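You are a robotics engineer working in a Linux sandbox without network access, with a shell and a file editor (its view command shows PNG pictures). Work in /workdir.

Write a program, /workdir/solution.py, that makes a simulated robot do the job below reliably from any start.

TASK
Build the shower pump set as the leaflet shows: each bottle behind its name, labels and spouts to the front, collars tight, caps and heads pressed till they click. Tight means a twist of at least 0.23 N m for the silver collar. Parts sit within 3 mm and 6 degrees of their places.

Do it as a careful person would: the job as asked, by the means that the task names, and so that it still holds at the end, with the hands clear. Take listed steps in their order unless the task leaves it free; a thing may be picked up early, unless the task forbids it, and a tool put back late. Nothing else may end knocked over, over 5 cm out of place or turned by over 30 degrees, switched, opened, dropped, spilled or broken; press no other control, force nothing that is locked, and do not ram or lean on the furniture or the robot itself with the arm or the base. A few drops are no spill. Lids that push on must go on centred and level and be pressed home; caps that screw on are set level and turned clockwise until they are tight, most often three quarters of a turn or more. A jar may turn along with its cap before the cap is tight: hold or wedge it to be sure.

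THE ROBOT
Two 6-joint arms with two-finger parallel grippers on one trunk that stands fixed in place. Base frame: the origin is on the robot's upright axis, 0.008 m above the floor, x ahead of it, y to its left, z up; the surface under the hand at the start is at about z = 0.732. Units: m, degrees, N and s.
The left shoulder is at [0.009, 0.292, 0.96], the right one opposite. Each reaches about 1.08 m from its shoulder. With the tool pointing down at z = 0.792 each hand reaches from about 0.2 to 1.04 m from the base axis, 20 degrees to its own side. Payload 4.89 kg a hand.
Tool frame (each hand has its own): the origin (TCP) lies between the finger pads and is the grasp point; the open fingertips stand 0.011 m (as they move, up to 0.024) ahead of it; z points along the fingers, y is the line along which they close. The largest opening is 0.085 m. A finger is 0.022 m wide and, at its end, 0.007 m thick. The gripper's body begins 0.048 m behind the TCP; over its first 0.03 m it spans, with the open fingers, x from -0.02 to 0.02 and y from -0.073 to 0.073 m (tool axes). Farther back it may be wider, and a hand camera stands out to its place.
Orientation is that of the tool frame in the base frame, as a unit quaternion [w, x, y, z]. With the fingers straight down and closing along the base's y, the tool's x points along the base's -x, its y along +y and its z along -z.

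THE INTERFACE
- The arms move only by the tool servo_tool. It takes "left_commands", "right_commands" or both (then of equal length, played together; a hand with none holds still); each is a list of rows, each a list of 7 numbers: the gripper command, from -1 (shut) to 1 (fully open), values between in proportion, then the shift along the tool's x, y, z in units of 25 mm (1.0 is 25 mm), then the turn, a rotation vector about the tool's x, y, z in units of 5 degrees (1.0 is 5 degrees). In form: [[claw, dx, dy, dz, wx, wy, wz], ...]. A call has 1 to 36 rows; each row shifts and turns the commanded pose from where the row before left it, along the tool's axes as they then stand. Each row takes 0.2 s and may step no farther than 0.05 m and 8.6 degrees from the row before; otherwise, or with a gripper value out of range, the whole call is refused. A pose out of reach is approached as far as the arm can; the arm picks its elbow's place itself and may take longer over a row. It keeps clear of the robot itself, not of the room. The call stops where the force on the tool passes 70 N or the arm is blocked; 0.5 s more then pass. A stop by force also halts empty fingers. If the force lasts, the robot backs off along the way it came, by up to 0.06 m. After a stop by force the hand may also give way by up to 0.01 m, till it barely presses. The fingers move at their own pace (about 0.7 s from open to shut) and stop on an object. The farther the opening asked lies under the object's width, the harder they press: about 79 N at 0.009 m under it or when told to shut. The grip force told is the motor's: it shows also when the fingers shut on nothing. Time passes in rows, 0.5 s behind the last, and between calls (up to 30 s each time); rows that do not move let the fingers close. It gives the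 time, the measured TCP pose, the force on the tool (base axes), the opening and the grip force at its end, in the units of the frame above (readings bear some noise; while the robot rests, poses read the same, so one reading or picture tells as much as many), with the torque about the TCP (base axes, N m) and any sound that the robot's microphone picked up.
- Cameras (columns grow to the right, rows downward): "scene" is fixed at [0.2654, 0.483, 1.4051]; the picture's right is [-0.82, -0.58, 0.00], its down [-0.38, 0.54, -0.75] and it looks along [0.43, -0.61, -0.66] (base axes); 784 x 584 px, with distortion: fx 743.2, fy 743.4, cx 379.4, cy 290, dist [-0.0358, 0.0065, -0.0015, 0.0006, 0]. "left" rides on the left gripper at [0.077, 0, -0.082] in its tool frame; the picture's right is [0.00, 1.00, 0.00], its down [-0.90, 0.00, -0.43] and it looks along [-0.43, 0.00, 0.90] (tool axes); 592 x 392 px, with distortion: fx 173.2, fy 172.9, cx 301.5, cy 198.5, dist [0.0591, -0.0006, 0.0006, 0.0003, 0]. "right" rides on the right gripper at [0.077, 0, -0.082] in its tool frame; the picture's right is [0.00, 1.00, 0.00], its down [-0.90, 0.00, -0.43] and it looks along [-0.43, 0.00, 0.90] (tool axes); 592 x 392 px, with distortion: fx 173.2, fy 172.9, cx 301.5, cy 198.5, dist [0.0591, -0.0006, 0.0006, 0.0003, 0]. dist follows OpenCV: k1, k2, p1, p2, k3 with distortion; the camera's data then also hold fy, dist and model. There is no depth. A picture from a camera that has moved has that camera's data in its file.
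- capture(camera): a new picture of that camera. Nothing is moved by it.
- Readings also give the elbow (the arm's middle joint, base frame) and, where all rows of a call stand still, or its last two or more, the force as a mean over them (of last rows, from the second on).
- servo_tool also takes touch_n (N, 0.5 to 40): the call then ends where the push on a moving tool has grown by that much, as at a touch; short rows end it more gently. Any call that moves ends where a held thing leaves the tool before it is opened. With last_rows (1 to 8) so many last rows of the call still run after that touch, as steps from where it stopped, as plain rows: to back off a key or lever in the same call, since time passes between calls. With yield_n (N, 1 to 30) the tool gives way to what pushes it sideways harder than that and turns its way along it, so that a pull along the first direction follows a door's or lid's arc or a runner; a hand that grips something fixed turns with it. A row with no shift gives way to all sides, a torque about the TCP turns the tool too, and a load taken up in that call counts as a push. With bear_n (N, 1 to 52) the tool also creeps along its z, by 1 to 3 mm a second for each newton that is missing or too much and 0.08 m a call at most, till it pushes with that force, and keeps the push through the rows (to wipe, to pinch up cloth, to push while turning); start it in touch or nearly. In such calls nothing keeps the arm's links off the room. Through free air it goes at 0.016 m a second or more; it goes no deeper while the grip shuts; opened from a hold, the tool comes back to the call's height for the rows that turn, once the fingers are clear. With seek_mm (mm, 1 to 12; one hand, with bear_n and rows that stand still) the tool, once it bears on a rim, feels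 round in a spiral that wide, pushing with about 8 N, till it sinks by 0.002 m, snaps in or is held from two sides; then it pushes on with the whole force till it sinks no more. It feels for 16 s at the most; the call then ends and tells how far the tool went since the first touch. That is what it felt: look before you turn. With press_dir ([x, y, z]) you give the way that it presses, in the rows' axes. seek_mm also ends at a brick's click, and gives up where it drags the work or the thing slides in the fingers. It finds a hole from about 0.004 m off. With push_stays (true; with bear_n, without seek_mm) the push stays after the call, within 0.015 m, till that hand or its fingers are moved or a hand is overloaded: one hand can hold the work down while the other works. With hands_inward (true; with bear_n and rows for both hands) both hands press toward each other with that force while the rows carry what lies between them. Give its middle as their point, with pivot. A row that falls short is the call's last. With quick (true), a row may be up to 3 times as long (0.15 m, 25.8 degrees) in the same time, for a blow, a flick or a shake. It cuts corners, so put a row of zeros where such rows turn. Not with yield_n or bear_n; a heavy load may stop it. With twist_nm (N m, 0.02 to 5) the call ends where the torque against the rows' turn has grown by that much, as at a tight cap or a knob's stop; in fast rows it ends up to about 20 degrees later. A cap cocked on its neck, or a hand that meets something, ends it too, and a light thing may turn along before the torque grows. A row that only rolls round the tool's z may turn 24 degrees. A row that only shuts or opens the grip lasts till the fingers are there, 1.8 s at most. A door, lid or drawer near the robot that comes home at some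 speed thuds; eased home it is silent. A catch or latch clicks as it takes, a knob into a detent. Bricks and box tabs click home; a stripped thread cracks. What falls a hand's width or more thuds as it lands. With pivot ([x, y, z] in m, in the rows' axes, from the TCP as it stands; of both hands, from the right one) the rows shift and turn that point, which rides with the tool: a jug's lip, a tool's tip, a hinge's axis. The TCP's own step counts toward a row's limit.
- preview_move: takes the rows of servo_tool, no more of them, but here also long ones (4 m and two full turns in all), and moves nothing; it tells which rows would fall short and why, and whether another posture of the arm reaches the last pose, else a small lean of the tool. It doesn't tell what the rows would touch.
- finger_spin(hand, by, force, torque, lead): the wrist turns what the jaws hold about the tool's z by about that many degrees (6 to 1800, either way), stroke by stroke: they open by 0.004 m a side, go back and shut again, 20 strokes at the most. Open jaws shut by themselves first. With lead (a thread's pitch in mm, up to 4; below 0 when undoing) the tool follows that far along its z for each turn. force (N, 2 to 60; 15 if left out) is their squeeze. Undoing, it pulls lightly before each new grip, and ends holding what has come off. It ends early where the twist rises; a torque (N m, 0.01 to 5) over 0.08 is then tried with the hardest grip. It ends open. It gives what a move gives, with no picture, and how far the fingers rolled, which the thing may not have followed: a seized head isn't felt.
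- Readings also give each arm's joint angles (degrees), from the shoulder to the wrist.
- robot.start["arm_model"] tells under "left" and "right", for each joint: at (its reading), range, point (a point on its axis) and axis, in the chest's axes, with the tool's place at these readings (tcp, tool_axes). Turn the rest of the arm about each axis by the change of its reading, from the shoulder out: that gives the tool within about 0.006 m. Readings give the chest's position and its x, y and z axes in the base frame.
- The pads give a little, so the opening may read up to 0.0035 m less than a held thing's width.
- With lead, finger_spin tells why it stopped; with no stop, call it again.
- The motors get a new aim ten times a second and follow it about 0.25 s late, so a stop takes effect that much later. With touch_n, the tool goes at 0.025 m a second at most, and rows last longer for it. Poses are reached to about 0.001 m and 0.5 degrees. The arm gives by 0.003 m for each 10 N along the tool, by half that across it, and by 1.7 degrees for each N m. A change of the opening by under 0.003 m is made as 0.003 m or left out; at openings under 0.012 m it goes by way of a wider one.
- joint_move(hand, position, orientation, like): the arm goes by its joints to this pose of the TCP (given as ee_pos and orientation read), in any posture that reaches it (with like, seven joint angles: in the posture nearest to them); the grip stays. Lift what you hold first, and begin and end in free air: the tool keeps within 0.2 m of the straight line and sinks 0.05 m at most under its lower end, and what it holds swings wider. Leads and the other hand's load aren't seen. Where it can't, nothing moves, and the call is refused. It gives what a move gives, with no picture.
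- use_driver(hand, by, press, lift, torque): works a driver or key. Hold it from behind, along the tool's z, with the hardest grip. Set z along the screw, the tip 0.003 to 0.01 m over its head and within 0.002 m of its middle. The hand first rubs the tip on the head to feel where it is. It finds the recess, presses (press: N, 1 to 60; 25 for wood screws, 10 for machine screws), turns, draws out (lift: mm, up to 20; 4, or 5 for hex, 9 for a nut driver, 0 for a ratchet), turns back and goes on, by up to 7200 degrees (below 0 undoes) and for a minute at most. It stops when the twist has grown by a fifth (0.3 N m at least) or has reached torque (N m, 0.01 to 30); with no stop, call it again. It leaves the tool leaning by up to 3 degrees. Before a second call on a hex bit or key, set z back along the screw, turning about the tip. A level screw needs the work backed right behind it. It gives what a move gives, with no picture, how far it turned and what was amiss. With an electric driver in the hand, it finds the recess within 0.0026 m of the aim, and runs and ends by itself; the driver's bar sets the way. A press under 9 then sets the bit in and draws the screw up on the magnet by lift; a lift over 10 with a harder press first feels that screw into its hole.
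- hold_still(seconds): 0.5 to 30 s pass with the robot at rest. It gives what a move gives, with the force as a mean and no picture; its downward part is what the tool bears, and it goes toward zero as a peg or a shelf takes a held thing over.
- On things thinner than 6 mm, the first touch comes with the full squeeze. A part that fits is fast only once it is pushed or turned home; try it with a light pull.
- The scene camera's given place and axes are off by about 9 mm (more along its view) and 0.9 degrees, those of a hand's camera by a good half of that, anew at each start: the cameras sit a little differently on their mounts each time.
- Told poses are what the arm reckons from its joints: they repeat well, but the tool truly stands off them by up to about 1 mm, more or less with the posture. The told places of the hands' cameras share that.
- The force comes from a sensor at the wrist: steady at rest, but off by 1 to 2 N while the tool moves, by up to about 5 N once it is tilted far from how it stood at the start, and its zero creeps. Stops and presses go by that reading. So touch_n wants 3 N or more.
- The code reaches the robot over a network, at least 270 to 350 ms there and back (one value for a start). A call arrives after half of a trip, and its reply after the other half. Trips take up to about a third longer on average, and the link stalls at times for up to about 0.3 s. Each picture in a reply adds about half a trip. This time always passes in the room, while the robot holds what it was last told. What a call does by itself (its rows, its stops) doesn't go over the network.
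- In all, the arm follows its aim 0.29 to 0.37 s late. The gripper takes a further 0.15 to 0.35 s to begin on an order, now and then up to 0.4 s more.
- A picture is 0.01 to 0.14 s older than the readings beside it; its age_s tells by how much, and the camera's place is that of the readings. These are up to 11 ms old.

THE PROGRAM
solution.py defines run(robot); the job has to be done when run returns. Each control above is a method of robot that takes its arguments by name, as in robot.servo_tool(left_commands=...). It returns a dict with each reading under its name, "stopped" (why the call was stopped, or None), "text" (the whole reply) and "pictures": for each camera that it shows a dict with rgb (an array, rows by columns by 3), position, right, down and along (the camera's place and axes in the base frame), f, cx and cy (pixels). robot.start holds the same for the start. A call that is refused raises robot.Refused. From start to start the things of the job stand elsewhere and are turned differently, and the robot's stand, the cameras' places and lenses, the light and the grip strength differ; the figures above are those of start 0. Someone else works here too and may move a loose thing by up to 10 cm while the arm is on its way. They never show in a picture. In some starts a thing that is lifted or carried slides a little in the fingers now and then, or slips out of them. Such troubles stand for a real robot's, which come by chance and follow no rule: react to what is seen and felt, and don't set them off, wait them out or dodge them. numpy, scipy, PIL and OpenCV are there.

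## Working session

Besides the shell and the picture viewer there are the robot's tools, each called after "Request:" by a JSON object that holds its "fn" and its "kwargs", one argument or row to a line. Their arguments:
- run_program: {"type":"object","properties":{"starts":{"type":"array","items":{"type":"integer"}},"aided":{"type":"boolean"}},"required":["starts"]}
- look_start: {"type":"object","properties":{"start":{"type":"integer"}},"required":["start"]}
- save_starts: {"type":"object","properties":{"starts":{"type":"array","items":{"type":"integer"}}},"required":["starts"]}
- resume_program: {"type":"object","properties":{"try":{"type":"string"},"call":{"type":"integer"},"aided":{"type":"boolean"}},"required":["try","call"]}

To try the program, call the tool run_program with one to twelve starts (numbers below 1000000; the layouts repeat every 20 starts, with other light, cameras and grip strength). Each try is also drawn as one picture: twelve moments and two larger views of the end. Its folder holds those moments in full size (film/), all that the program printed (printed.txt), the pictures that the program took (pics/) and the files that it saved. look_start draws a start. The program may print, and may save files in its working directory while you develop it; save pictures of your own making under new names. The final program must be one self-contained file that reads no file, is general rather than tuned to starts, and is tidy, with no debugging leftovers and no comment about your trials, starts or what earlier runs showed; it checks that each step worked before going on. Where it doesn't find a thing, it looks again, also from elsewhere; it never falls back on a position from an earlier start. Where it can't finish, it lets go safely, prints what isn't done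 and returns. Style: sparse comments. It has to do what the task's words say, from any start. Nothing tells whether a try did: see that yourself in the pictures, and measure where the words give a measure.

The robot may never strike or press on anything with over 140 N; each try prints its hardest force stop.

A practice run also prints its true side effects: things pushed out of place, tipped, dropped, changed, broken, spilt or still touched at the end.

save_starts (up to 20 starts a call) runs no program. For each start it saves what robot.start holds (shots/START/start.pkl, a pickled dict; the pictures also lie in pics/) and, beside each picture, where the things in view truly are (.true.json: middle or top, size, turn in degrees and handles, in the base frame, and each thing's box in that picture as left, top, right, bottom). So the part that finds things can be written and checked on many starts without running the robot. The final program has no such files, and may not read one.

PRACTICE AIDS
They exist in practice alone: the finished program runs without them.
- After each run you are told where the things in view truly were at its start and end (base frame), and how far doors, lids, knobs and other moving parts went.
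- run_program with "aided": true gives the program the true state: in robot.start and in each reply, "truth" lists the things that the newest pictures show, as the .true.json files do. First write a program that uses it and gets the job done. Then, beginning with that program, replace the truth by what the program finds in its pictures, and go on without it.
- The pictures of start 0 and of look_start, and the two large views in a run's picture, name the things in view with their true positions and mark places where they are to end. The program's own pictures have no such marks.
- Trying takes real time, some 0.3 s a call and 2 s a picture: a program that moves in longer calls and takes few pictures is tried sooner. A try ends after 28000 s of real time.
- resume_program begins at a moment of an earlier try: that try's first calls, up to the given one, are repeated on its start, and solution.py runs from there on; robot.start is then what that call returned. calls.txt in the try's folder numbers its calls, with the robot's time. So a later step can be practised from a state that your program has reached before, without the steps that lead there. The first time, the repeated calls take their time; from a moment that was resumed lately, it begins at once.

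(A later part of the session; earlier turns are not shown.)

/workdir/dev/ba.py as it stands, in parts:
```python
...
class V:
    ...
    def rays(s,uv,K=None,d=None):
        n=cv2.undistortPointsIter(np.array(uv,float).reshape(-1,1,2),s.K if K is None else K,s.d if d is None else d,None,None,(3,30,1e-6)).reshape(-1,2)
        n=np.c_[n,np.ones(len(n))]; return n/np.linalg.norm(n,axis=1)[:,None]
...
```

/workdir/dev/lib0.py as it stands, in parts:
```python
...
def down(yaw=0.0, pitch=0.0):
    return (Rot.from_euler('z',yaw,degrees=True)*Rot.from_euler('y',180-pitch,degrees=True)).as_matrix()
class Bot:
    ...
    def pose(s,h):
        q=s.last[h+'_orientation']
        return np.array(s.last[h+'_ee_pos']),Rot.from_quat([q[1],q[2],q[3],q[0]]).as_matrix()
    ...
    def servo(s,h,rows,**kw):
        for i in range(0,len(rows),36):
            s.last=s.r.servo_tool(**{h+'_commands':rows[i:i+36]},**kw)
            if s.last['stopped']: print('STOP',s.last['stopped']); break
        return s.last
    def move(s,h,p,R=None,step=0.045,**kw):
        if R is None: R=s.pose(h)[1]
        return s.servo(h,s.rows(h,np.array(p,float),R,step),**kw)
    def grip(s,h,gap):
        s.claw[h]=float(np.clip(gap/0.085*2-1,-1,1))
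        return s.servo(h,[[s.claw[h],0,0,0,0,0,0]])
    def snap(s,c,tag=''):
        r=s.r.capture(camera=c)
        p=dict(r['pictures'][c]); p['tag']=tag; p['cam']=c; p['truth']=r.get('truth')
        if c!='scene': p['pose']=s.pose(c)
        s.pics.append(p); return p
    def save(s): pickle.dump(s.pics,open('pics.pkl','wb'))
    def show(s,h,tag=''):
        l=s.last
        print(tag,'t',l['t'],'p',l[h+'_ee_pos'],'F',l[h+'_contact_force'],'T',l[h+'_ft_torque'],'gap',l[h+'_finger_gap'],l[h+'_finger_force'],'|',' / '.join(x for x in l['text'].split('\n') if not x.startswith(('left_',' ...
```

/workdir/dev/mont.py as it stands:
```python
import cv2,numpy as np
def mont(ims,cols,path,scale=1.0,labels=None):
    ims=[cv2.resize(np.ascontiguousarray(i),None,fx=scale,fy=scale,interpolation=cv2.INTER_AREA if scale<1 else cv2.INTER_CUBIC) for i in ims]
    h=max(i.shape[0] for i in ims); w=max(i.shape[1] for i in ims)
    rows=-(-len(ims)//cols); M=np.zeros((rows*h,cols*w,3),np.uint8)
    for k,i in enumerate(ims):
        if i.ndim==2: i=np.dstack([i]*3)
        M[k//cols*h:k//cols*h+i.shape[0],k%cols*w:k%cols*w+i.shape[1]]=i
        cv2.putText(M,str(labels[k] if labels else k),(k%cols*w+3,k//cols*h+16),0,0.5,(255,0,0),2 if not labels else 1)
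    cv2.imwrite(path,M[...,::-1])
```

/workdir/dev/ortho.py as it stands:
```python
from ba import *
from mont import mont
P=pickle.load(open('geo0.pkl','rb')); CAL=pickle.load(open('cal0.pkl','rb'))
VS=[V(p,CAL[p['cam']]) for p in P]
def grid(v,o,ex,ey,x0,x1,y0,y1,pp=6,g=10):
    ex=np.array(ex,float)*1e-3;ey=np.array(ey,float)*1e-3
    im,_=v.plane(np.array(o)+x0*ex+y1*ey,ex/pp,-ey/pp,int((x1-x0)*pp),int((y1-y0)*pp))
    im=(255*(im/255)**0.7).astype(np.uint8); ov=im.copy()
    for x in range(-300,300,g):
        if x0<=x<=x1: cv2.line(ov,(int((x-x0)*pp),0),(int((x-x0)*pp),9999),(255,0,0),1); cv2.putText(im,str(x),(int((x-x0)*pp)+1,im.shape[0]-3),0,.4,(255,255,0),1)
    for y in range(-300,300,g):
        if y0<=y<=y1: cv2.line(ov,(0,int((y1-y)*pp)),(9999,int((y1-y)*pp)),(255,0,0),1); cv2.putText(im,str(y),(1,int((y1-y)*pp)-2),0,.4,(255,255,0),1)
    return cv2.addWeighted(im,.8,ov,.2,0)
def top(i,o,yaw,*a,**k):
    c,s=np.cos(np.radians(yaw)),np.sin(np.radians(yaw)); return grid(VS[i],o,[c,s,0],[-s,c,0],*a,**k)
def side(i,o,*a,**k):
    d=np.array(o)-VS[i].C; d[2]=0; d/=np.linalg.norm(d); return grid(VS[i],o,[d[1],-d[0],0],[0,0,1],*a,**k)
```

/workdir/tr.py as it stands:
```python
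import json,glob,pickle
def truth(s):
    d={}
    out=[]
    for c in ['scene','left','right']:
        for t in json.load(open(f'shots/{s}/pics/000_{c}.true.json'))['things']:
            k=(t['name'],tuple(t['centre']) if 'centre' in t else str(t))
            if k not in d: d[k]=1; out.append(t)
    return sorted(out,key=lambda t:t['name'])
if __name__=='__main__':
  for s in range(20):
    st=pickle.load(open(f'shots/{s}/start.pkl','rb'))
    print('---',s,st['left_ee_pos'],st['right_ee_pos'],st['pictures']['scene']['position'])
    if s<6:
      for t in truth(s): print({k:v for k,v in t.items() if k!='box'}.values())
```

View /workdir/pics/a.png

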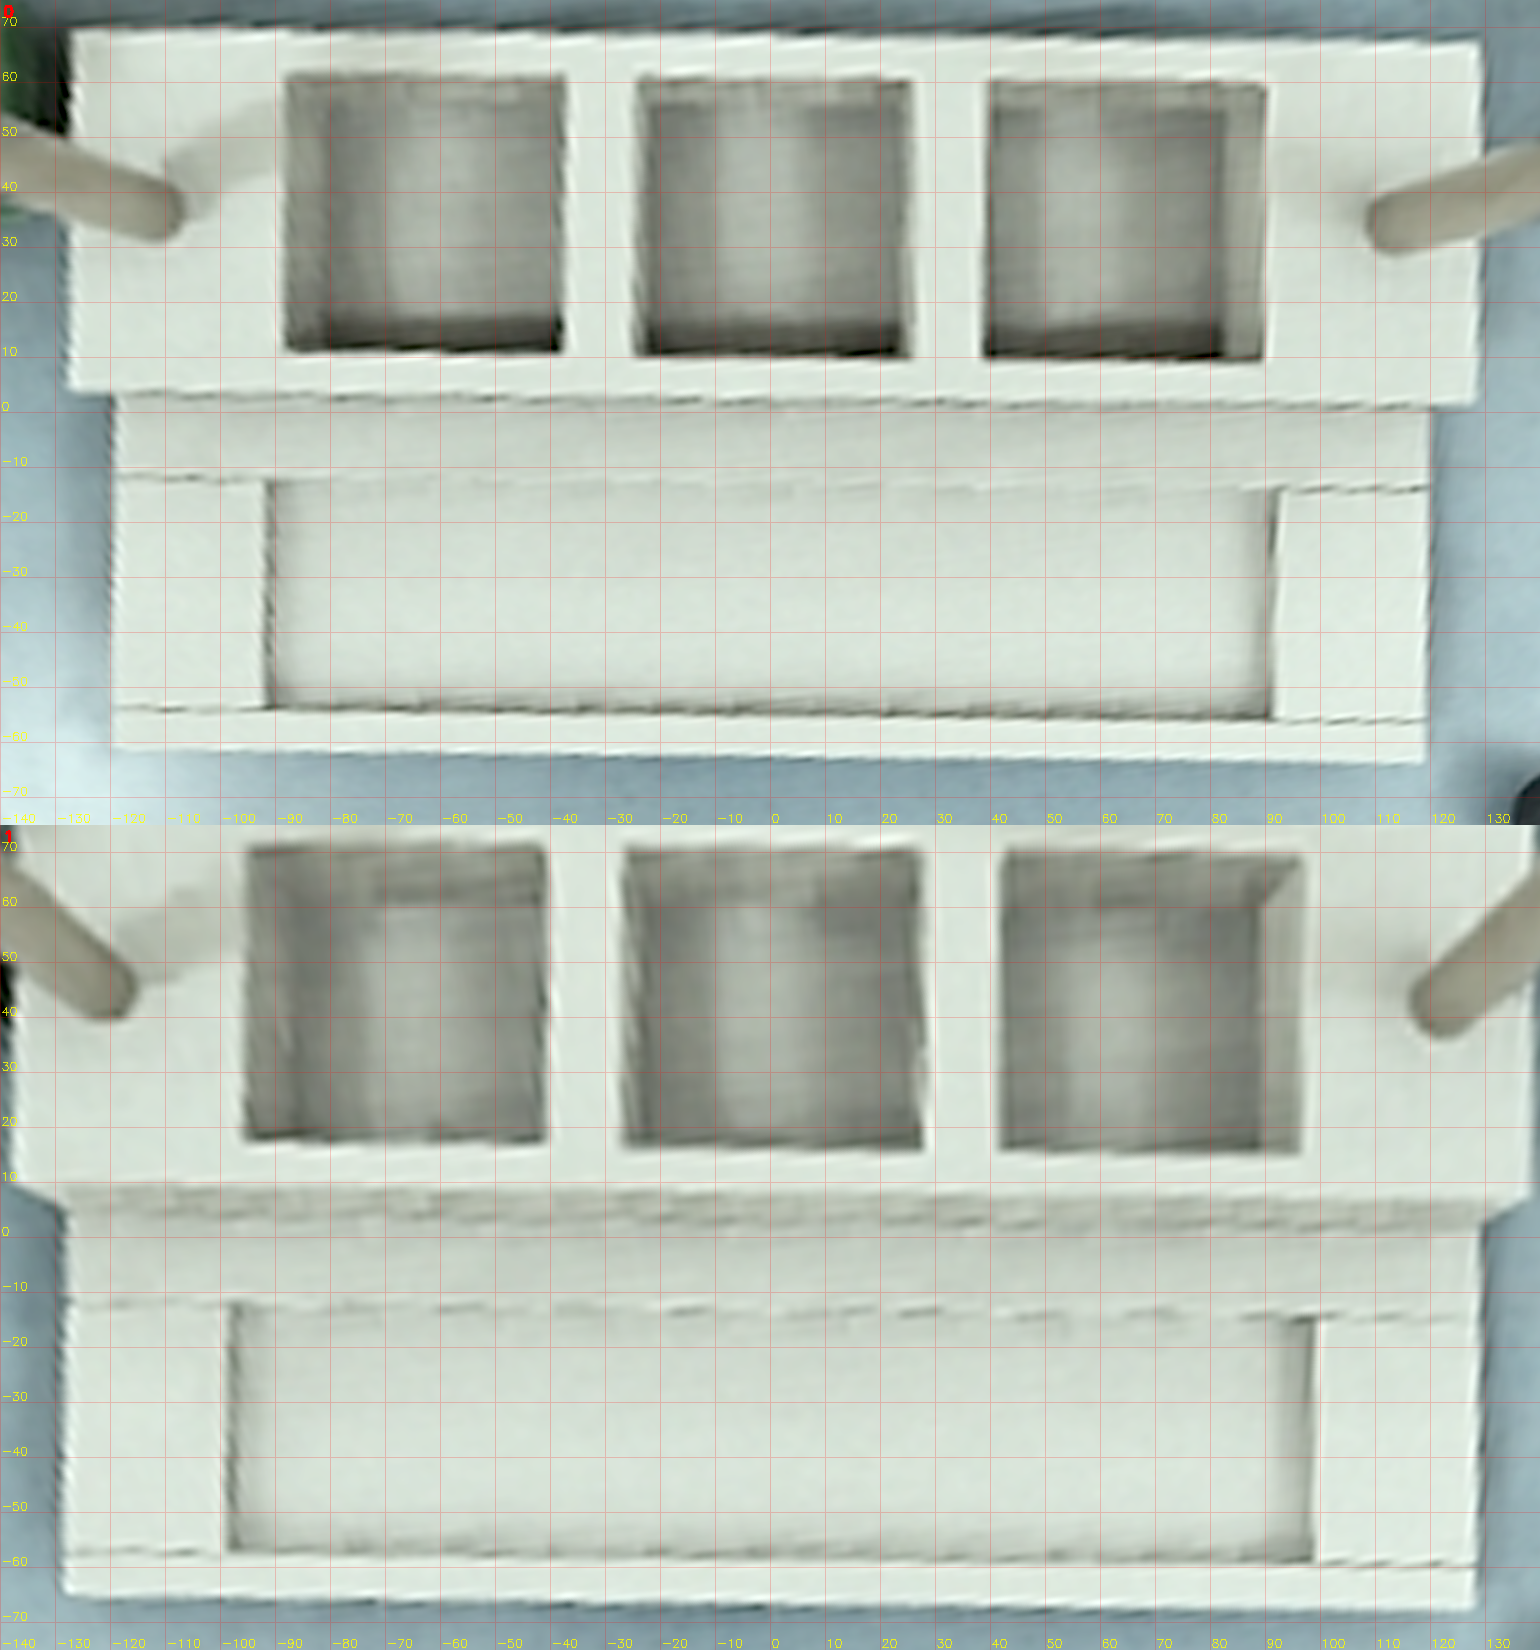

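View /workdir/pics/b.png

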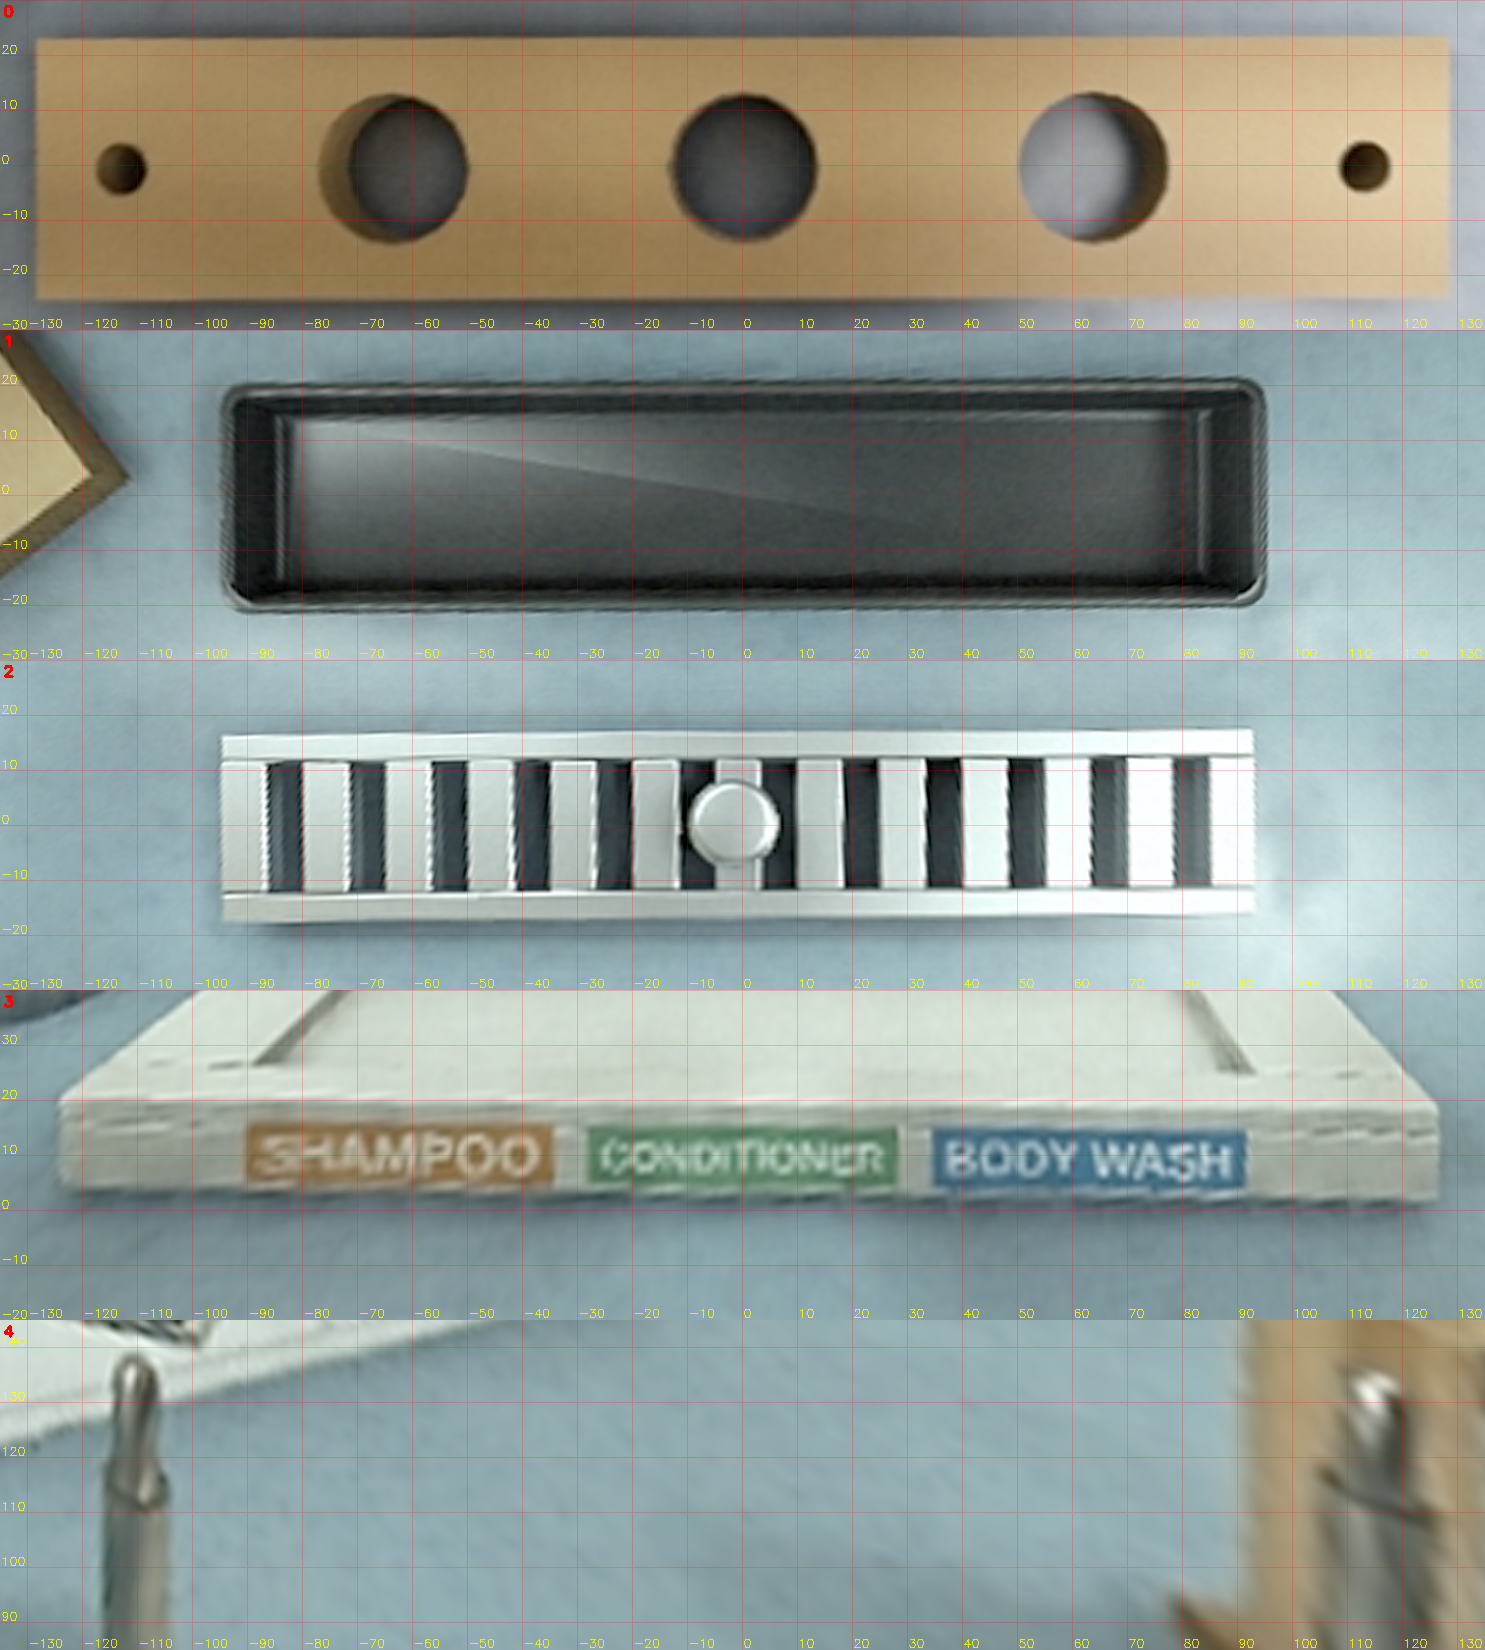

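```bash
cd /workdir
cd dev; python3 -c "
from ortho import *
def hit(i,uv,z):
    v=VS[i];d=v.R@v.rays([[591-uv[0],391-uv[1]]])[0];return v.C+d*(z-v.C[2])/d[2]
print(hit(19,(281,266),.7417),hit(20,(284.5,212.5),.7407),hit(35,(307,192),.7407),hit(29,(328,310),.7407))
"; cd ..; cat dev/lib0.py > solution.py; cat >> solution.py <<'E'
def run(robot):
    b=Bot(robot); h='right'
    def err(p,R,tag):
        q,Q=b.pose(h); print(tag,((q-p)*1e3).round(1),np.degrees(Rot.from_matrix(Q@R.T).as_rotvec()).round(2),b.last['t'])
    for p,R in (([0.42,-0.38,0.85],down(20)),([0.75,-0.2,0.98],down(-70)),([0.42,-0.38,0.78],down(0))):
        p=np.array(p)
        b.move(h,p,R); err(p,R,'arr')
        b.servo(h,[[1,0,0,0,0,0,0]]); err(p,R,'zero')
        b.servo(h,[[1,0,0,0,0,0,0]]*3); err(p,R,'zero')
        for i in range(4): b.move(h,p,R); err(p,R,'corr')
    for i in range(6): b.servo(h,[[1,0.008,0,0,0,0,0]]); err(p,R,'+.2')
    for i in range(6): b.servo(h,[[1,-0.008,0,0,0,0,0]]); err(p,R,'-.2')
    for g in (0.085,0.065,0.048,0.032,0.018,0.0):
        b.move(h,[0.42,-0.38,0.765],down(0)); b.grip(h,g)
        b.move(h,[0.42,-0.38,0.735],down(0),step=0.001,touch_n=4); b.show(h,str(g))
        b.last=robot.hold_still(seconds=0.5); b.show(h,str(g))
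    b.servo(h,[[-1,0,0,-0.4,0,0,0]]); b.show(h,'up10')
    b.move(h,[0.42,-0.38,0.9])
    for g in (0.085,0.065,0.048,0.032,0.018,0.0):
        b.grip(h,g); b.snap(h)
    print(robot.preview_move(right_commands=[[1,-30,0,0,0,0,0]]))
    print(robot.preview_move(right_commands=[[1,-3,0,0,0,0,0]]))
    b.save()
E
```

```text
[ 0.50625218 -0.51054233  0.7417    ] [ 0.50395069 -0.51184655  0.7407    ] [0.69663936 0.17138725 0.7407    ] [0.6930856  0.17086671 0.7407    ]
```

Request:
{"fn": "run_program", "kwargs": {
  "starts": [0]
}}

```text
start 0: the program ran to its end; ended at 111 s after 73 calls; force stops 0; side effects: none; picture: runs/004_start0/film.png
truly, at the start (base frame, m): pump stand middle [0.683, -0.176, 0.8], turned -96.0 degrees; black drip tray middle [0.54, -0.152, 0.74], turned -97.0 degrees; drip grate middle [0.442, -0.186, 0.744], turned 110.0 degrees; shampoo refill bottle middle [0.758, 0.195, 0.795], turned -87.0 degrees; white pump middle [0.736, -0.392, 0.823], turned -115.0 degrees; conditioner refill bottle middle [0.761, -0.009, 0.795], turned -94.0 degrees; white pump middle [0.717, -0.433, 0.823], turned -115.0 degrees; body wash refill bottle middle [0.76, 0.1, 0.795], turned -128.0 degrees; white pump middle [0.698, -0.475, 0.823], turned -115.0 degrees; bamboo top plate middle [0.516, 0.093, 0.737], turned 120.0 degrees; silver collar middle [0.696, 0.016, 0.74], turned -84.0 degrees; black pump head middle [0.567, -0.339, 0.742], turned -56.0 degrees; silver collar middle [0.644, 0.051, 0.74], turned -96.0 degrees; black pump head middle [0.543, -0.393, 0.742], turned -88.0 degrees; silver collar middle [0.672, 0.12, 0.74], turned 11.0 degrees; black pump head middle [0.582, -0.472, 0.742], turned -129.0 degrees
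truly, at the end (base frame, m): pump stand middle [0.683, -0.176, 0.8], turned -96.0 degrees; black drip tray middle [0.54, -0.152, 0.74], turned -97.0 degrees; drip grate middle [0.442, -0.186, 0.744], turned 110.0 degrees; shampoo refill bottle middle [0.758, 0.195, 0.795], turned -87.0 degrees; white pump middle [0.736, -0.392, 0.823], turned -115.0 degrees; conditioner refill bottle middle [0.761, -0.009, 0.795], turned -94.0 degrees; white pump middle [0.717, -0.433, 0.823], turned -115.0 degrees; body wash refill bottle middle [0.76, 0.1, 0.795], turned -128.0 degrees; white pump middle [0.698, -0.475, 0.823], turned -115.0 degrees; bamboo top plate middle [0.516, 0.093, 0.737], turned 120.0 degrees; silver collar middle [0.696, 0.016, 0.74], turned -84.0 degrees; black pump head middle [0.567, -0.339, 0.742], turned -56.0 degrees; silver collar middle [0.644, 0.051, 0.74], turned -96.0 degrees; black pump head middle [0.543, -0.393, 0.742], turned -88.0 degrees; silver collar middle [0.672, 0.12, 0.74], turned 11.0 degrees; black pump head middle [0.582, -0.472, 0.742], turned -129.0 degrees
4202, -0.3799, 0.753] F [0.0, 0.2, 0.3] T [-0.05, -0.02, 0.03] gap 0.0484 0.1 | 
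STOP stopped in row 12 (right hand): the force on the tool changed by as much as was asked; the commanded pose now lies on the row's line, as far along as the tool got
0.032 t 78.0 p [0.419, -0.3799, 0.755] F [0.1, 0.3, 1.0] T [-0.04, -0.03, 0.03] gap 0.0324 0.0 | right joints allow a turn about the tool's z of: [190.0, -160.0] / stopped in row 12 (right hand): the force on the tool changed by as much as was asked; the commanded pose now lies on the row's line, as far along as the tool got
0.032 t 79.3 p [0.419, -0.3799, 0.755] F [-0.1, 0.3, 0.3] T [-0.04, -0.02, 0.02] gap 0.0324 0.0 | 
STOP stopped in row 11 (right hand): the force on the tool changed by as much as was asked; the commanded pose now lies on the row's line, as far along as the tool got
0.018 t 85.2 p [0.4207, -0.3801, 0.7557] F [0.0, 0.0, 0.4] T [0.0, -0.04, 0.02] gap 0.0184 0.1 | right joints allow a turn about the tool's z of: [190.0, -160.0] / stopped in row 11 (right hand): the force on the tool changed by as much as was asked; the commanded pose now lies on the row's line, as far along as the tool got
0.018 t 86.5 p [0.4208, -0.3801, 0.7557] F [-0.1, -0.1, 0.3] T [0.02, -0.04, 0.03] gap 0.0184 0.0 | 
STOP stopped in row 12 (right hand): the force on the tool changed by as much as was asked; the commanded pose now lies on the row's line, as far along as the tool got
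0.0 t 92.5 p [0.42, -0.3799, 0.7556] F [0.1, 0.1, 0.4] T [0.0, -0.01, 0.01] gap 0.0 58.6 | right joints allow a turn about the tool's z of: [190.0, -160.0] / stopped in row 12 (right hand): the force on the tool changed by as much as was asked; the commanded pose now lies on the row's line, as far along as the tool got
0.0 t 93.8 p [0.42, -0.3799, 0.7557] F [0.2, 0.0, 0.2] T [0.0, 0.01, 0.02] gap 0.0 58.4 | 
up10 t 95.0 p [0.4198, -0.3797, 0.7657] F [-0.3, 0.2, 0.0] T [-0.02, -0.06, -0.01] gap 0.0 58.3 | right joints allow a turn about the tool's z of: [190.0, -160.0]
{'stopped': None, 'text': 'right hand would fall short: row 1 (row 1: joint 3 at its end (1 is at the shoulder); short by 0.205 m and 0.0 degrees; no clear posture reaches the last pose from here)', 'right hand would fall short': 'row 1 (row 1: joint 3 at its end (1 is at the shoulder); short by 0.205 m and 0.0 degrees; no clear posture reaches the last pose from here)', 'pictures': {}}
{'stopped': None, 'text': 'every row is in reach', 'every row is in reach': '', 'pictures': {}}
```

```bash
cd /workdir; head -36 runs/004_start0/printed.txt | cut -c1-220
```

```text
arr [-0.1 -0.2 -0.1] [ 0.02 -0.11  0.04] 2.5
zero [-0.1 -0.2 -0.3] [-0.    0.    0.04] 3.7
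zero [-0.1 -0.2 -0.3] [-0.    0.    0.04] 5.2
corr [-0.1 -0.2 -0.3] [-0.    0.    0.04] 6.4
corr [0.1 0.  0.7] [ 0.02 -0.11  0.04] 7.6
corr [ 0.  -0.1 -0.5] [-0.    0.    0.04] 8.8
corr [ 0.  -0.1 -0.5] [-0.    0.    0.04] 10.0
arr [ 0.7  0.1 -0.1] [-0.22  0.29 -0.05] 13.4
zero [ 0.9 -0.7  0.3] [-0.12  0.23 -0.05] 14.5
zero [ 1.  -0.8  0.3] [-0.12  0.23 -0.05] 16.1
corr [-0.1  0.3 -0.1] [ 0.19 -0.13 -0.05] 17.3
corr [0.  0.4 0.2] [-0.12  0.23 -0.05] 18.5
corr [ 0.1 -0.6 -0.5] [ 0.19 -0.13 -0.05] 19.7
corr [ 0.2 -0.4 -0.3] [ 0.22 -0.29 -0.05] 20.9
arr [-1.4 -1.9  2.7] [-0.34 -0.11 -0.  ] 23.9
zero [-1.1 -1.2  2.8] [-0.46  0.   -0.11] 25.1
zero [-1.1 -1.2  2.8] [-0.46  0.   -0.11] 26.6
corr [ 0.3 -0.1  0. ] [ 0.    0.34 -0.11] 27.8
corr [ 0.4 -0.1  0.1] [ 0.34 -0.23  0.34] 29.0
corr [-0.6 -0.7  0. ] [-0.34 -0.11 -0.11] 30.2
corr [-0.1  0.8 -0.2] [ 0.    0.34 -0.11] 31.4
+.2 [ 0.   0.7 -0.1] [ 0.    0.23 -0.11] 32.6
+.2 [ 0.   0.7 -0.1] [ 0.    0.23 -0.11] 33.7
+.2 [ 0.   0.7 -0.1] [ 0.    0.23 -0.11] 34.9
+.2 [ 0.   0.7 -0.1] [ 0.    0.23 -0.11] 36.1
+.2 [ 0.   0.7 -0.1] [ 0.    0.23 -0.11] 37.3
+.2 [-1.1  0.2  0.1] [ 0.    0.23 -0.11] 38.5
-.2 [-1.1  0.2  0.1] [ 0.    0.23 -0.11] 39.7
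-.2 [-0.4  0.8  0. ] [ 0.    0.23 -0.11] 40.9
-.2 [-0.3  0.8  0. ] [ 0.    0.23 -0.11] 42.0
-.2 [-0.3  0.8  0. ] [ 0.    0.23 -0.11] 43.2
-.2 [-0.3  0.8  0. ] [ 0.    0.23 -0.11] 44.5
-.2 [-0.3  0.8  0. ] [ 0.    0.23 -0.11] 45.7
STOP stopped in row 26 (right hand): the force on the tool changed by as much as was asked; the commanded pose now lies on the row's line, as far along as the tool got
0.085 t 54.1 p [0.4209, -0.3804, 0.7426] F [0.0, -0.2, 1.2] T [-0.02, -0.03, 0.02] gap 0.0851 0.6 | right joints allow a turn about the tool's z of: [190.0, -160.0] / stopped in row 26 (right hand): the force on the tool
0.085 t 55.5 p [0.4209, -0.3804, 0.7427] F [0.3, 0.0, 1.0] T [-0.04, -0.01, 0.02] gap 0.0851 0.2 | 
```

```bash
cd /workdir; grep -E "^0\.0.* t " runs/004_start0/printed.txt | cut -c1-50 | awk 'NR%2==0'; cp runs/004_start0/pics.pkl dev/grip0.pkl
cat >> dev/lib0.py <<'E'
def tip(g): return 0.024-0.05715+np.sqrt(0.05715**2-(g/2-0.0058)**2)
class Bot2(Bot):
    def __init__(s,robot):
        super().__init__(robot); s.cmd={h:s.pose(h) for h in ('left','right')}
        for h in s.cmd:
            g=s.last[h+'_finger_gap']-(0.004 if s.last[h+'_finger_force']>5 else 0); s.claw[h]=float(np.clip(g/0.085*2-1,-1,1))
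    def rows(s,h,p,R,step=0.045,turn=8.0):
        p0,R0=s.cmd[h]
        rv=Rot.from_matrix(R0.T@R).as_rotvec()
        n=max(1,int(np.ceil(np.linalg.norm(p-p0)/step)),int(np.ceil(np.degrees(np.linalg.norm(rv))/turn)))
        return [[float(v) for v in [s.claw[h]]+list((R0@Rot.from_rotvec(rv*i/n).as_matrix()).T@(p-p0)/n/0.025)+list(np.degrees(rv)/n/5)] for i in range(n)]
    def move(s,h,p,R=None,step=0.045,**kw):
        if R is None: R=s.cmd[h][1]
        p=np.array(p,float); r=s.servo(h,s.rows(h,p,R,step),**kw)
        s.cmd[h]=(s.pose(h)[0] if r['stopped'] else p,R); return r
    def servo(s,h,rows,**kw):
        for i in range(0,len(rows),36):
            s.last=s.r.servo_tool(**{h+'_commands':rows[i:i+36]},**kw)
            if s.last['stopped']: break
        return s.last
    def fine(s,h,p,R,reach=0.02):
        p=np.array(p,float); s.move(h,p,R)
        for i in range(6):
            q,Q=s.pose(h); e=p+R[:,2]*reach-q-Q[:,2]*reach
            if np.linalg.norm(e[:2])<0.0004 and abs(e[2])<0.0008: break
            s.move(h,s.cmd[h][0]+0.7*e)
    def bear(s,h,n,rows=2,**kw):
        s.servo(h,[[s.claw[h],0,0,0,0,0,0]]*rows,bear_n=n,**kw); s.cmd[h]=(s.pose(h)[0],s.cmd[h][1])
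    def up(s,h,z): s.move(h,[*s.cmd[h][0][:2],z],step=0.02)
    def show(s,h,tag=''):
        l=s.last
        print(tag,'t',l['t'],'p',l[h+'_ee_pos'],'F',l[h+'_contact_force'],'T',l[h+'_ft_torque'],'gap',l[h+'_finger_gap'],l[h+'_finger_force'],'|',' / '.join(x for x in l['text'].split('\n') if not x.startswith(('left_','right_','chest','t:')) and 'joints allow' not in x).replace("; the commanded pose now lies on the row's line, as far along as the tool got",''))
E
cat dev/lib0.py > solution.py; cat >> solution.py <<'E'
def run(robot):
    b=Bot2(robot); Z=0.7317; SY=-96.5; a=np.radians(SY)
    def st(x,y): return np.array([0.683+x*np.cos(a)-y*np.sin(a),-0.176+x*np.sin(a)+y*np.cos(a)])
    def pick(h,xy,yaw,w,zt,squeeze,lift,op=0.02):
        b.fine(h,[*xy,0.96],down(yaw)); b.grip(h,w+op)
        b.fine(h,[*xy,Z+zt+tip(w)],down(yaw)); b.grip(h,w-squeeze); b.show(h,'  grip')
        b.up(h,lift); b.show(h,'  lift')
    def place(h,xy,yaw,w,zin,zend,reach,force=10,seek=4):
        b.move(h,[*xy,b.cmd[h][0][2]],down(yaw))
        b.fine(h,[*xy,Z+zin+tip(w)+0.005],down(yaw),reach); b.show(h,'  hover')
        print('  expect rim',round(Z+zin+tip(w),4),'seat',round(Z+zend+tip(w),4))
        b.move(h,[*b.cmd[h][0][:2],Z+zend+tip(w)-0.004],step=0.002,touch_n=5); b.show(h,'  touch')
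        if b.pose(h)[0][2]>Z+zend+tip(w)+0.002:
            b.bear(h,force,seek_mm=seek); b.show(h,'  seek')
    def rel(h,w,z=0.99):
        b.grip(h,w+0.008); b.up(h,z)
    def rep(n):
        for t in robot.capture(camera='scene')['truth']:
            if n in t['name'] or 'stand' in t['name']:
                d=np.array(t['centre'][:2])-[.683,-.176]; print('   ',t['name'],(np.array([d@[np.cos(a),np.sin(a)],d@[-np.sin(a),np.cos(a)]])*1e3).round(1),t['yaw'],t['tilt'],t['foot_top_z'])
    PL=lambda:b.move('left',[0.45,0.4,1.1],down()); PR=lambda:b.move('right',[0.45,-0.55,1.1],down())
    PL(); h='right'
    print('tray'); pick(h,[.54,-.152],-97,.043,.008,.003,0.95); place(h,st(0,-.0365),SY,.043,.024,.02,.03); rel(h,.043); rep('tray')
    print('grate'); pick(h,[.442,-.186],20,.013,.008,.005,0.95); place(h,st(0,-.0365),SY+90,.013,.037,.022,.03); rel(h,.013); rep('grate')
    PR(); h='left'
    for xy,yaw,x in (([.761,-.009],-94,0),([.76,.1],-128,.0628),([.758,.195],-87,-.0628)):
        print('bottle'); pick(h,xy,yaw+90,.024,.107,.005,1.03); place(h,st(x,.0345),SY+90,.024,.141,.119,.13); rel(h,.024)
    rep('bottle')
    print('plate'); pick(h,[.516,.093],-60,.047,.002,.006,0.93); place(h,st(0,.0345),SY,.047,.140,.118,.024); rel(h,.047); rep('plate')
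    for h,xy,x in (('left',[.695,.171],-.1125),('right',[.505,-.511],.1125)):
        print('cap'); pick(h,xy,0,.018,.003,.009,0.93); place(h,st(x,.0345),SY+90,.018,.140,.129,.026); b.bear(h,50,8); b.show(h,'  press'); rel(h,.018); b.snap(h)
        if h=='left': PL()
    for xy,x in (([.736,-.392],-.0628),([.717,-.433],0),([.698,-.475],.0628)):
        print('pump'); pick(h,xy,-25,.014,.136,.004,1.04); place(h,st(x,.0345),SY+90,.014,.258,.146,.14); rel(h,.014); b.snap(h)
    rep('white pump')
    b.save()
E
```

```text
0.085 t 55.5 p [0.4209, -0.3804, 0.7427] F [0.3, 0
0.065 t 64.0 p [0.4199, -0.3799, 0.7492] F [0.1, 0
0.048 t 72.0 p [0.4202, -0.3799, 0.753] F [0.0, 0.
0.032 t 79.3 p [0.419, -0.3799, 0.755] F [-0.1, 0.
0.018 t 86.5 p [0.4208, -0.3801, 0.7557] F [-0.1, 
0.0 t 93.8 p [0.42, -0.3799, 0.7557] F [0.2, 0.0, 
```

Request:
{"fn": "run_program", "kwargs": {
  "starts": [0],
  "aided": true
}}

```text
start 0: the program ran to its end; ended at 585 s after 293 calls; force stops 11, the hardest at 143 N; side effects: none; picture: runs/005_start0/film.png
truly, at the start (base frame, m): pump stand middle [0.683, -0.176, 0.8], turned -96.0 degrees; black drip tray middle [0.54, -0.152, 0.74], turned -97.0 degrees; drip grate middle [0.442, -0.186, 0.744], turned 110.0 degrees; shampoo refill bottle middle [0.758, 0.195, 0.795], turned -87.0 degrees; white pump middle [0.736, -0.392, 0.823], turned -115.0 degrees; conditioner refill bottle middle [0.761, -0.009, 0.795], turned -94.0 degrees; white pump middle [0.717, -0.433, 0.823], turned -115.0 degrees; body wash refill bottle middle [0.76, 0.1, 0.795], turned -128.0 degrees; white pump middle [0.698, -0.475, 0.823], turned -115.0 degrees; bamboo top plate middle [0.516, 0.093, 0.737], turned 120.0 degrees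; silver collar middle [0.696, 0.016, 0.74], turned -84.0 degrees; black pump head middle [0.567, -0.339, 0.742], turned -56.0 degrees; silver collar middle [0.644, 0.051, 0.74], turned -96.0 degrees; black pump head middle [0.543, -0.393, 0.742], turned -88.0 degrees; silver collar middle [0.672, 0.12, 0.74], turned 11.0 degrees; black pump head middle [0.582, -0.472, 0.742], turned -129.0 degrees
truly, at the end (base frame, m): pump stand middle [0.683, -0.172, 0.8], turned -96.0 degrees; black drip tray middle [0.647, -0.169, 0.755], turned -96.0 degrees; drip grate middle [0.648, -0.169, 0.762], turned 85.0 degrees; shampoo refill bottle middle [0.654, 0.193, 0.795], turned -67.0 degrees; white pump middle [0.602, -0.122, 0.757], turned -78.0 degrees; conditioner refill bottle middle [0.717, -0.176, 0.809], turned -96.0 degrees; white pump middle [0.717, -0.176, 0.835], turned -95.0 degrees; body wash refill bottle middle [0.804, -0.282, 0.756], turned -172.0 degrees; white pump middle [0.74, -0.319, 0.765], turned 97.0 degrees; bamboo top plate middle [0.46, 0.054, 0.737], turned 119.0 degrees; silver collar middle [0.696, 0.016, 0.74], turned -84.0 degrees; black pump head middle [0.567, -0.339, 0.742], turned -56.0 degrees; silver collar middle [0.644, 0.051, 0.74], turned -96.0 degrees; black pump head middle [0.543, -0.393, 0.742], turned -88.0 degrees; silver collar middle [0.672, 0.12, 0.74], turned 11.0 degrees; black pump head middle [0.582, -0.472, 0.742], turned -129.0 degrees
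5, 24.1] T [0.01, -0.01, 0.02] gap 0.0187 60.2 | stops so far: 11, the hardest at 143 N
pump
  grip t 440.8 p [0.7354, -0.3925, 0.8913] F [-1.0, -0.1, -0.4] T [-0.01, -0.15, 0.03] gap 0.014 21.7 | stops so far: 11, the hardest at 143 N
  lift t 443.2 p [0.7336, -0.3938, 1.0277] F [-0.5, -0.3, -1.0] T [0.04, -0.09, -0.01] gap 0.014 21.6 | stops so far: 11, the hardest at 143 N
  hover t 449.1 p [0.722, -0.1184, 1.0185] F [-0.5, 0.4, -0.9] T [-0.05, -0.09, -0.01] gap 0.014 21.8 | stops so far: 11, the hardest at 143 N
  expect rim 1.0137 seat 0.9017
  touch t 464.4 p [0.724, -0.1166, 0.8894] F [-0.6, 0.1, 0.5] T [-0.02, -0.09, 0.02] gap 0.014 21.1 | stops so far: 11, the hardest at 143 N / stopped in row 30 (right hand): the force on the tool changed by as much as was asked
pump
  grip t 490.2 p [0.7171, -0.4335, 0.8918] F [-0.3, 0.4, -0.9] T [-0.05, -0.05, 0.0] gap 0.014 24.3 | stops so far: 11, the hardest at 143 N
  lift t 492.8 p [0.7145, -0.4349, 1.0364] F [-0.5, -0.1, -0.8] T [0.0, -0.08, -0.01] gap 0.014 23.6 | stops so far: 11, the hardest at 143 N
  hover t 503.4 p [0.7154, -0.1806, 1.0186] F [-0.5, 0.2, -1.0] T [-0.03, -0.08, 0.01] gap 0.014 23.1 | stops so far: 11, the hardest at 143 N
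  expect rim 1.0137 seat 0.9017
  touch t 517.2 p [0.7171, -0.1796, 0.9042] F [-0.7, 0.5, 0.2] T [-0.01, -0.12, 0.02] gap 0.014 23.3 | stops so far: 11, the hardest at 143 N / stopped in row 24 (right hand): the force on the tool changed by as much as was asked
  seek t 534.9 p [0.7143, -0.1794, 0.903] F [1.7, 1.1, 6.8] T [-0.03, -0.11, -0.01] gap 0.014 23.2 | the right tool went since the first touch: [-0.0032, -0.0005, -0.0007] / stops so far: 11, the hardest at 143 N
pump
  grip t 557.1 p [0.6978, -0.475, 0.8916] F [-0.3, -0.1, -0.8] T [-0.01, -0.04, -0.01] gap 0.014 24.4 | stops so far: 11, the hardest at 143 N
  lift t 559.7 p [0.6955, -0.4758, 1.0342] F [-0.9, 0.4, -0.9] T [-0.07, -0.14, -0.01] gap 0.014 24.4 | stops so far: 11, the hardest at 143 N
  hover t 565.4 p [0.709, -0.2438, 1.0182] F [-0.9, 0.3, -0.9] T [-0.06, -0.12, 0.0] gap 0.014 24.2 | stops so far: 11, the hardest at 143 N
  expect rim 1.0137 seat 0.9017
  touch t 580.0 p [0.7105, -0.242, 0.8926] F [-0.6, 0.1, -0.5] T [-0.01, -0.09, 0.01] gap 0.014 24.2 | stops so far: 11, the hardest at 143 N
    pump stand [-4.  -0.5] -96.0 0 [0.732, 0.869]
    white pump [-44.5 -86.6] -78.0 107 [0.719, 0.795]
    white pump [-3.8 33.8] -95.0 0 [0.76, 0.91]
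    white pump [135.6  72.8] 97.0 114 [0.722, 0.808]
```

```bash
cd /workdir; head -62 runs/005_start0/printed.txt | cut -c1-330
```

```text
tray
  grip t 19.7 p [0.54, -0.1517, 0.7612] F [-0.3, 0.2, 0.3] T [-0.03, -0.05, 0.02] gap 0.0425 12.6 | 
  lift t 22.6 p [0.5393, -0.1518, 0.9509] F [-0.1, 0.0, -0.3] T [0.0, -0.01, -0.02] gap 0.0425 13.0 | 
  hover t 27.3 p [0.6464, -0.1717, 0.7825] F [0.1, -0.3, -0.2] T [0.03, -0.01, 0.01] gap 0.0425 13.2 | 
  expect rim 0.7775 seat 0.7735
  touch t 29.5 p [0.6464, -0.1718, 0.7751] F [0.2, 0.0, 0.0] T [-0.02, -0.02, 0.01] gap 0.0425 13.2 | stopped in row 7 (right hand): the force on the tool changed by as much as was asked
    pump stand [0. 0.] -96.0 0 [0.732, 0.869]
    black drip tray [  0.2 -37.2] -96.0 0 [0.746, 0.763]
grate
  grip t 54.7 p [0.4419, -0.186, 0.7642] F [0.4, 0.2, 1.2] T [0.04, 0.0, -0.06] gap 0.014 38.3 | 
  lift t 57.7 p [0.4412, -0.1859, 0.95] F [0.3, 0.1, -1.9] T [-0.01, 0.04, -0.01] gap 0.014 39.1 | 
  hover t 68.6 p [0.6471, -0.1719, 0.7973] F [0.5, 0.1, -1.8] T [-0.01, 0.05, 0.02] gap 0.014 39.2 | 
  expect rim 0.7927 seat 0.7777
  touch t 71.6 p [0.6473, -0.1718, 0.7824] F [0.1, 0.3, 1.2] T [-0.12, -0.02, 0.01] gap 0.014 38.8 | stopped in row 11 (right hand): the force on the tool changed by as much as was asked
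  seek t 89.2 p [0.647, -0.1736, 0.7821] F [0.0, -1.0, 6.8] T [-0.02, 0.05, 0.14] gap 0.014 39.2 | the right tool went since the first touch: [-0.0003, -0.0015, -0.0002]
    pump stand [ 0.1 -1. ] -97.0 0 [0.732, 0.869]
    drip grate [  1.1 -36.1] 83.0 0 [0.75, 0.774]
bottle
  grip t 117.5 p [0.7611, -0.0087, 0.8622] F [-0.1, 0.3, 0.5] T [-0.05, -0.01, 0.0] gap 0.0245 30.7 | 
  lift t 120.3 p [0.7608, -0.0089, 1.029] F [-0.4, 0.3, -0.5] T [-0.06, -0.04, -0.01] gap 0.0245 31.0 | 
  hover t 129.9 p [0.7167, -0.1793, 0.9013] F [0.4, 0.6, 0.0] T [-0.1, 0.07, 0.01] gap 0.0245 30.7 | 
  expect rim 0.8964 seat 0.8744
  touch t 134.0 p [0.7167, -0.1801, 0.8765] F [-0.4, 0.3, 1.1] T [-0.03, -0.05, 0.02] gap 0.0245 30.3 | stopped in row 17 (left hand): the force on the tool changed by as much as was asked
  seek t 151.6 p [0.716, -0.1801, 0.8745] F [-2.3, 2.2, 8.3] T [-0.01, 0.03, -0.01] gap 0.0245 30.9 | the left tool went since the first touch: [-0.0005, 0.0001, -0.0019]
bottle
  grip t 177.3 p [0.7595, 0.1001, 0.8627] F [0.0, 0.0, -0.2] T [-0.04, 0.02, -0.01] gap 0.0245 30.8 | 
  lift t 179.9 p [0.7581, 0.1016, 1.0158] F [-0.6, 0.1, -0.3] T [-0.03, -0.07, 0.0] gap 0.0245 30.6 | 
  hover t 192.9 p [0.6882, -0.2427, 0.9444] F [-2.3, 2.3, -5.9] T [-0.15, -0.43, -0.08] gap 0.0236 28.8 | stops so far: 7, the hardest at 143 N / stopped in row 2 (left hand): the force on the tool passed its limit at 138 N (the readings are from after the stop); the commanded pose is now the measured one
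  expect rim 0.8964 seat 0.8744
  touch t 200.9 p [0.7006, -0.2311, 0.9218] F [0.5, 0.3, 0.2] T [-0.18, -0.08, -0.07] gap 0.0236 27.5 | stops so far: 7, the hardest at 143 N / stopped in row 35 (left hand): the force on the tool changed by as much as was asked
  seek t 210.5 p [0.7375, -0.2253, 0.8519] F [-0.6, 0.3, 3.4] T [-0.18, -0.26, -0.07] gap 0.0236 27.6 | the left tool went since the first touch: [0.0349, 0.0062, -0.066] / stops so far: 7, the hardest at 143 N
bottle
  grip t 236.7 p [0.7492, 0.1903, 0.86] F [-0.6, 2.4, 3.0] T [-0.28, -0.01, -0.08] gap 0.0193 0.1 | stops so far: 7, the hardest at 143 N
  lift t 240.1 p [0.6648, 0.1473, 1.0781] F [0.0, 1.6, -0.3] T [-0.21, -0.01, -0.06] gap 0.0193 0.1 | stops so far: 7, the hardest at 143 N
  hover t 251.2 p [0.6782, -0.1416, 0.891] F [-0.3, 1.6, -0.4] T [-0.21, -0.06, -0.08] gap 0.0193 0.1 | stops so far: 7, the hardest at 143 N
  expect rim 0.8964 seat 0.8744
  touch t 255.3 p [0.6883, -0.1366, 0.8674] F [-0.6, 0.9, 1.1] T [-0.17, -0.05, -0.05] gap 0.0193 0.0 | stops so far: 7, the hardest at 143 N / stopped in row 17 (left hand): the force on the tool changed by as much as was asked
    pump stand [ 0.1 -1. ] -97.0 0 [0.732, 0.869]
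    shampoo refill bottle [-372.6    1.8] -82.0 0 [0.732, 0.857]
    conditioner refill bottle [-0.9 34.1] -97.0 0 [0.746, 0.872]
    body wash refill bottle [ 96.  102.5] 173.0 70 [0.731, 0.829]
plate
  grip t 282.0 p [0.5024, 0.085, 0.7488] F [-9.4, 1.7, 26.6] T [-0.57, 0.83, -0.22] gap 0.0428 3.5 | stops so far: 7, the hardest at 143 N
  lift t 284.6 p [0.4499, 0.0585, 0.8821] F [-0.1, 1.7, -0.5] T [-0.22, -0.04, -0.07] gap 0.0412 0.1 | stops so far: 7, the hardest at 143 N
  hover t 295.5 p [0.7084, -0.1837, 0.8958] F [-0.7, 1.1, 0.0] T [-0.16, -0.08, -0.06] gap 0.0412 0.1 | stops so far: 7, the hardest at 143 N
  expect rim 0.8929 seat 0.8709
  touch t 298.9 p [0.7164, -0.18, 0.878] F [-0.3, 1.6, 0.8] T [-0.17, -0.03, -0.05] gap 0.0412 0.1 | stops so far: 7, the hardest at 143 N / stopped in row 13 (left hand): the force on the tool changed by as much as was asked
  seek t 316.5 p [0.7144, -0.179, 0.8738] F [-2.0, 2.1, 5.0] T [-0.17, 0.1, -0.05] gap 0.0403 1.0 | the left tool went since the first touch: [-0.0018, 0.0012, -0.0042] / stops so far: 7, the hardest at 143 N
    pump stand [ 0.1 -1. ] -97.0 0 [0.732, 0.869]
    bamboo top plate [-203.3 -247.6] 119.0 0 [0.732, 0.742]
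cap
  grip t 345.7 p [0.7118, 0.1855, 0.7907] F [-0.2, 1.4, 5.6] T [-0.2, 0.1, -0.06] gap 0.0095 0.7 | stops so far: 11, the hardest at 143 N
  lift t 348.1 p [0.6702, 0.165, 0.9201] F [-0.2, 1.3, -0.3] T [-0.19, -0.03, -0.05] gap 0.0095 0.1 | stops so far: 11, the hardest at 143 N
  hover t 358.8 p [0.7234, -0.0713, 0.8989] F [-0.4, 1.0, 0.4] T [-0.15, -0.04, -0.02] gap 0.0095 0.0 | stops so far: 11, the hardest at 143 N
  expect rim 0.8956 seat 0.8846
  touch t 361.0 p [0.7249, -0.0708, 0.8921] F [-0.6, 0.2, 0.0] T [-0.21, -0.01, -0.04] gap 0.0095 0.3 | stops so far: 11, the hardest at 143 N / stopped in row 7 (left hand): the force on the tool changed by as much as was asked
  seek t 369.6 p [0.7324, -0.0717, 0.8768] F [-0.4, 1.7, 1.2] T [-0.48, 0.0, 0.01] gap 0.0104 21.9 | the left tool went since the first touch: [0.007, -0.0006, -0.0151] / stops so far: 11, the hardest at 143 N / stopped in row 2 (left hand): it sank and bears again, or is held from two sides; the commanded pose is now the measur
  press t 372.2 p [0.7435, -0.0691, 0.8569] F [-0.6, 1.4, 0.0] T [-0.19, -0.08, -0.06] gap 0.0085 0.0 | stops so far: 11, the hardest at 143 N / stopped in row 8 (left hand): the held thing left the tool; the commanded pose is now the measured one
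cap
  grip t 392.0 p [0.5047, -0.511, 0.7581] F [-0.1, 0.1, -0.7] T [-0.02, -0.02, 0.01] gap 0.0187 60.6 | stops so far: 11, the hardest at 143 N
  lift t 394.8 p [0.5049, -0.5109, 0.9273] F [-1.0, -0.2, -1.4] T [0.01, -0.15, 0.0] gap 0.0187 60.7 | stops so far: 11, the hardest at 143 N
  hover t 404.4 p [0.7042, -0.2918, 0.9005] F [-0.3, -0.2, -1.5] T [0.02, -0.03, 0.0] gap 0.0187 60.7 | stops so far: 11, the hardest at 143 N
```

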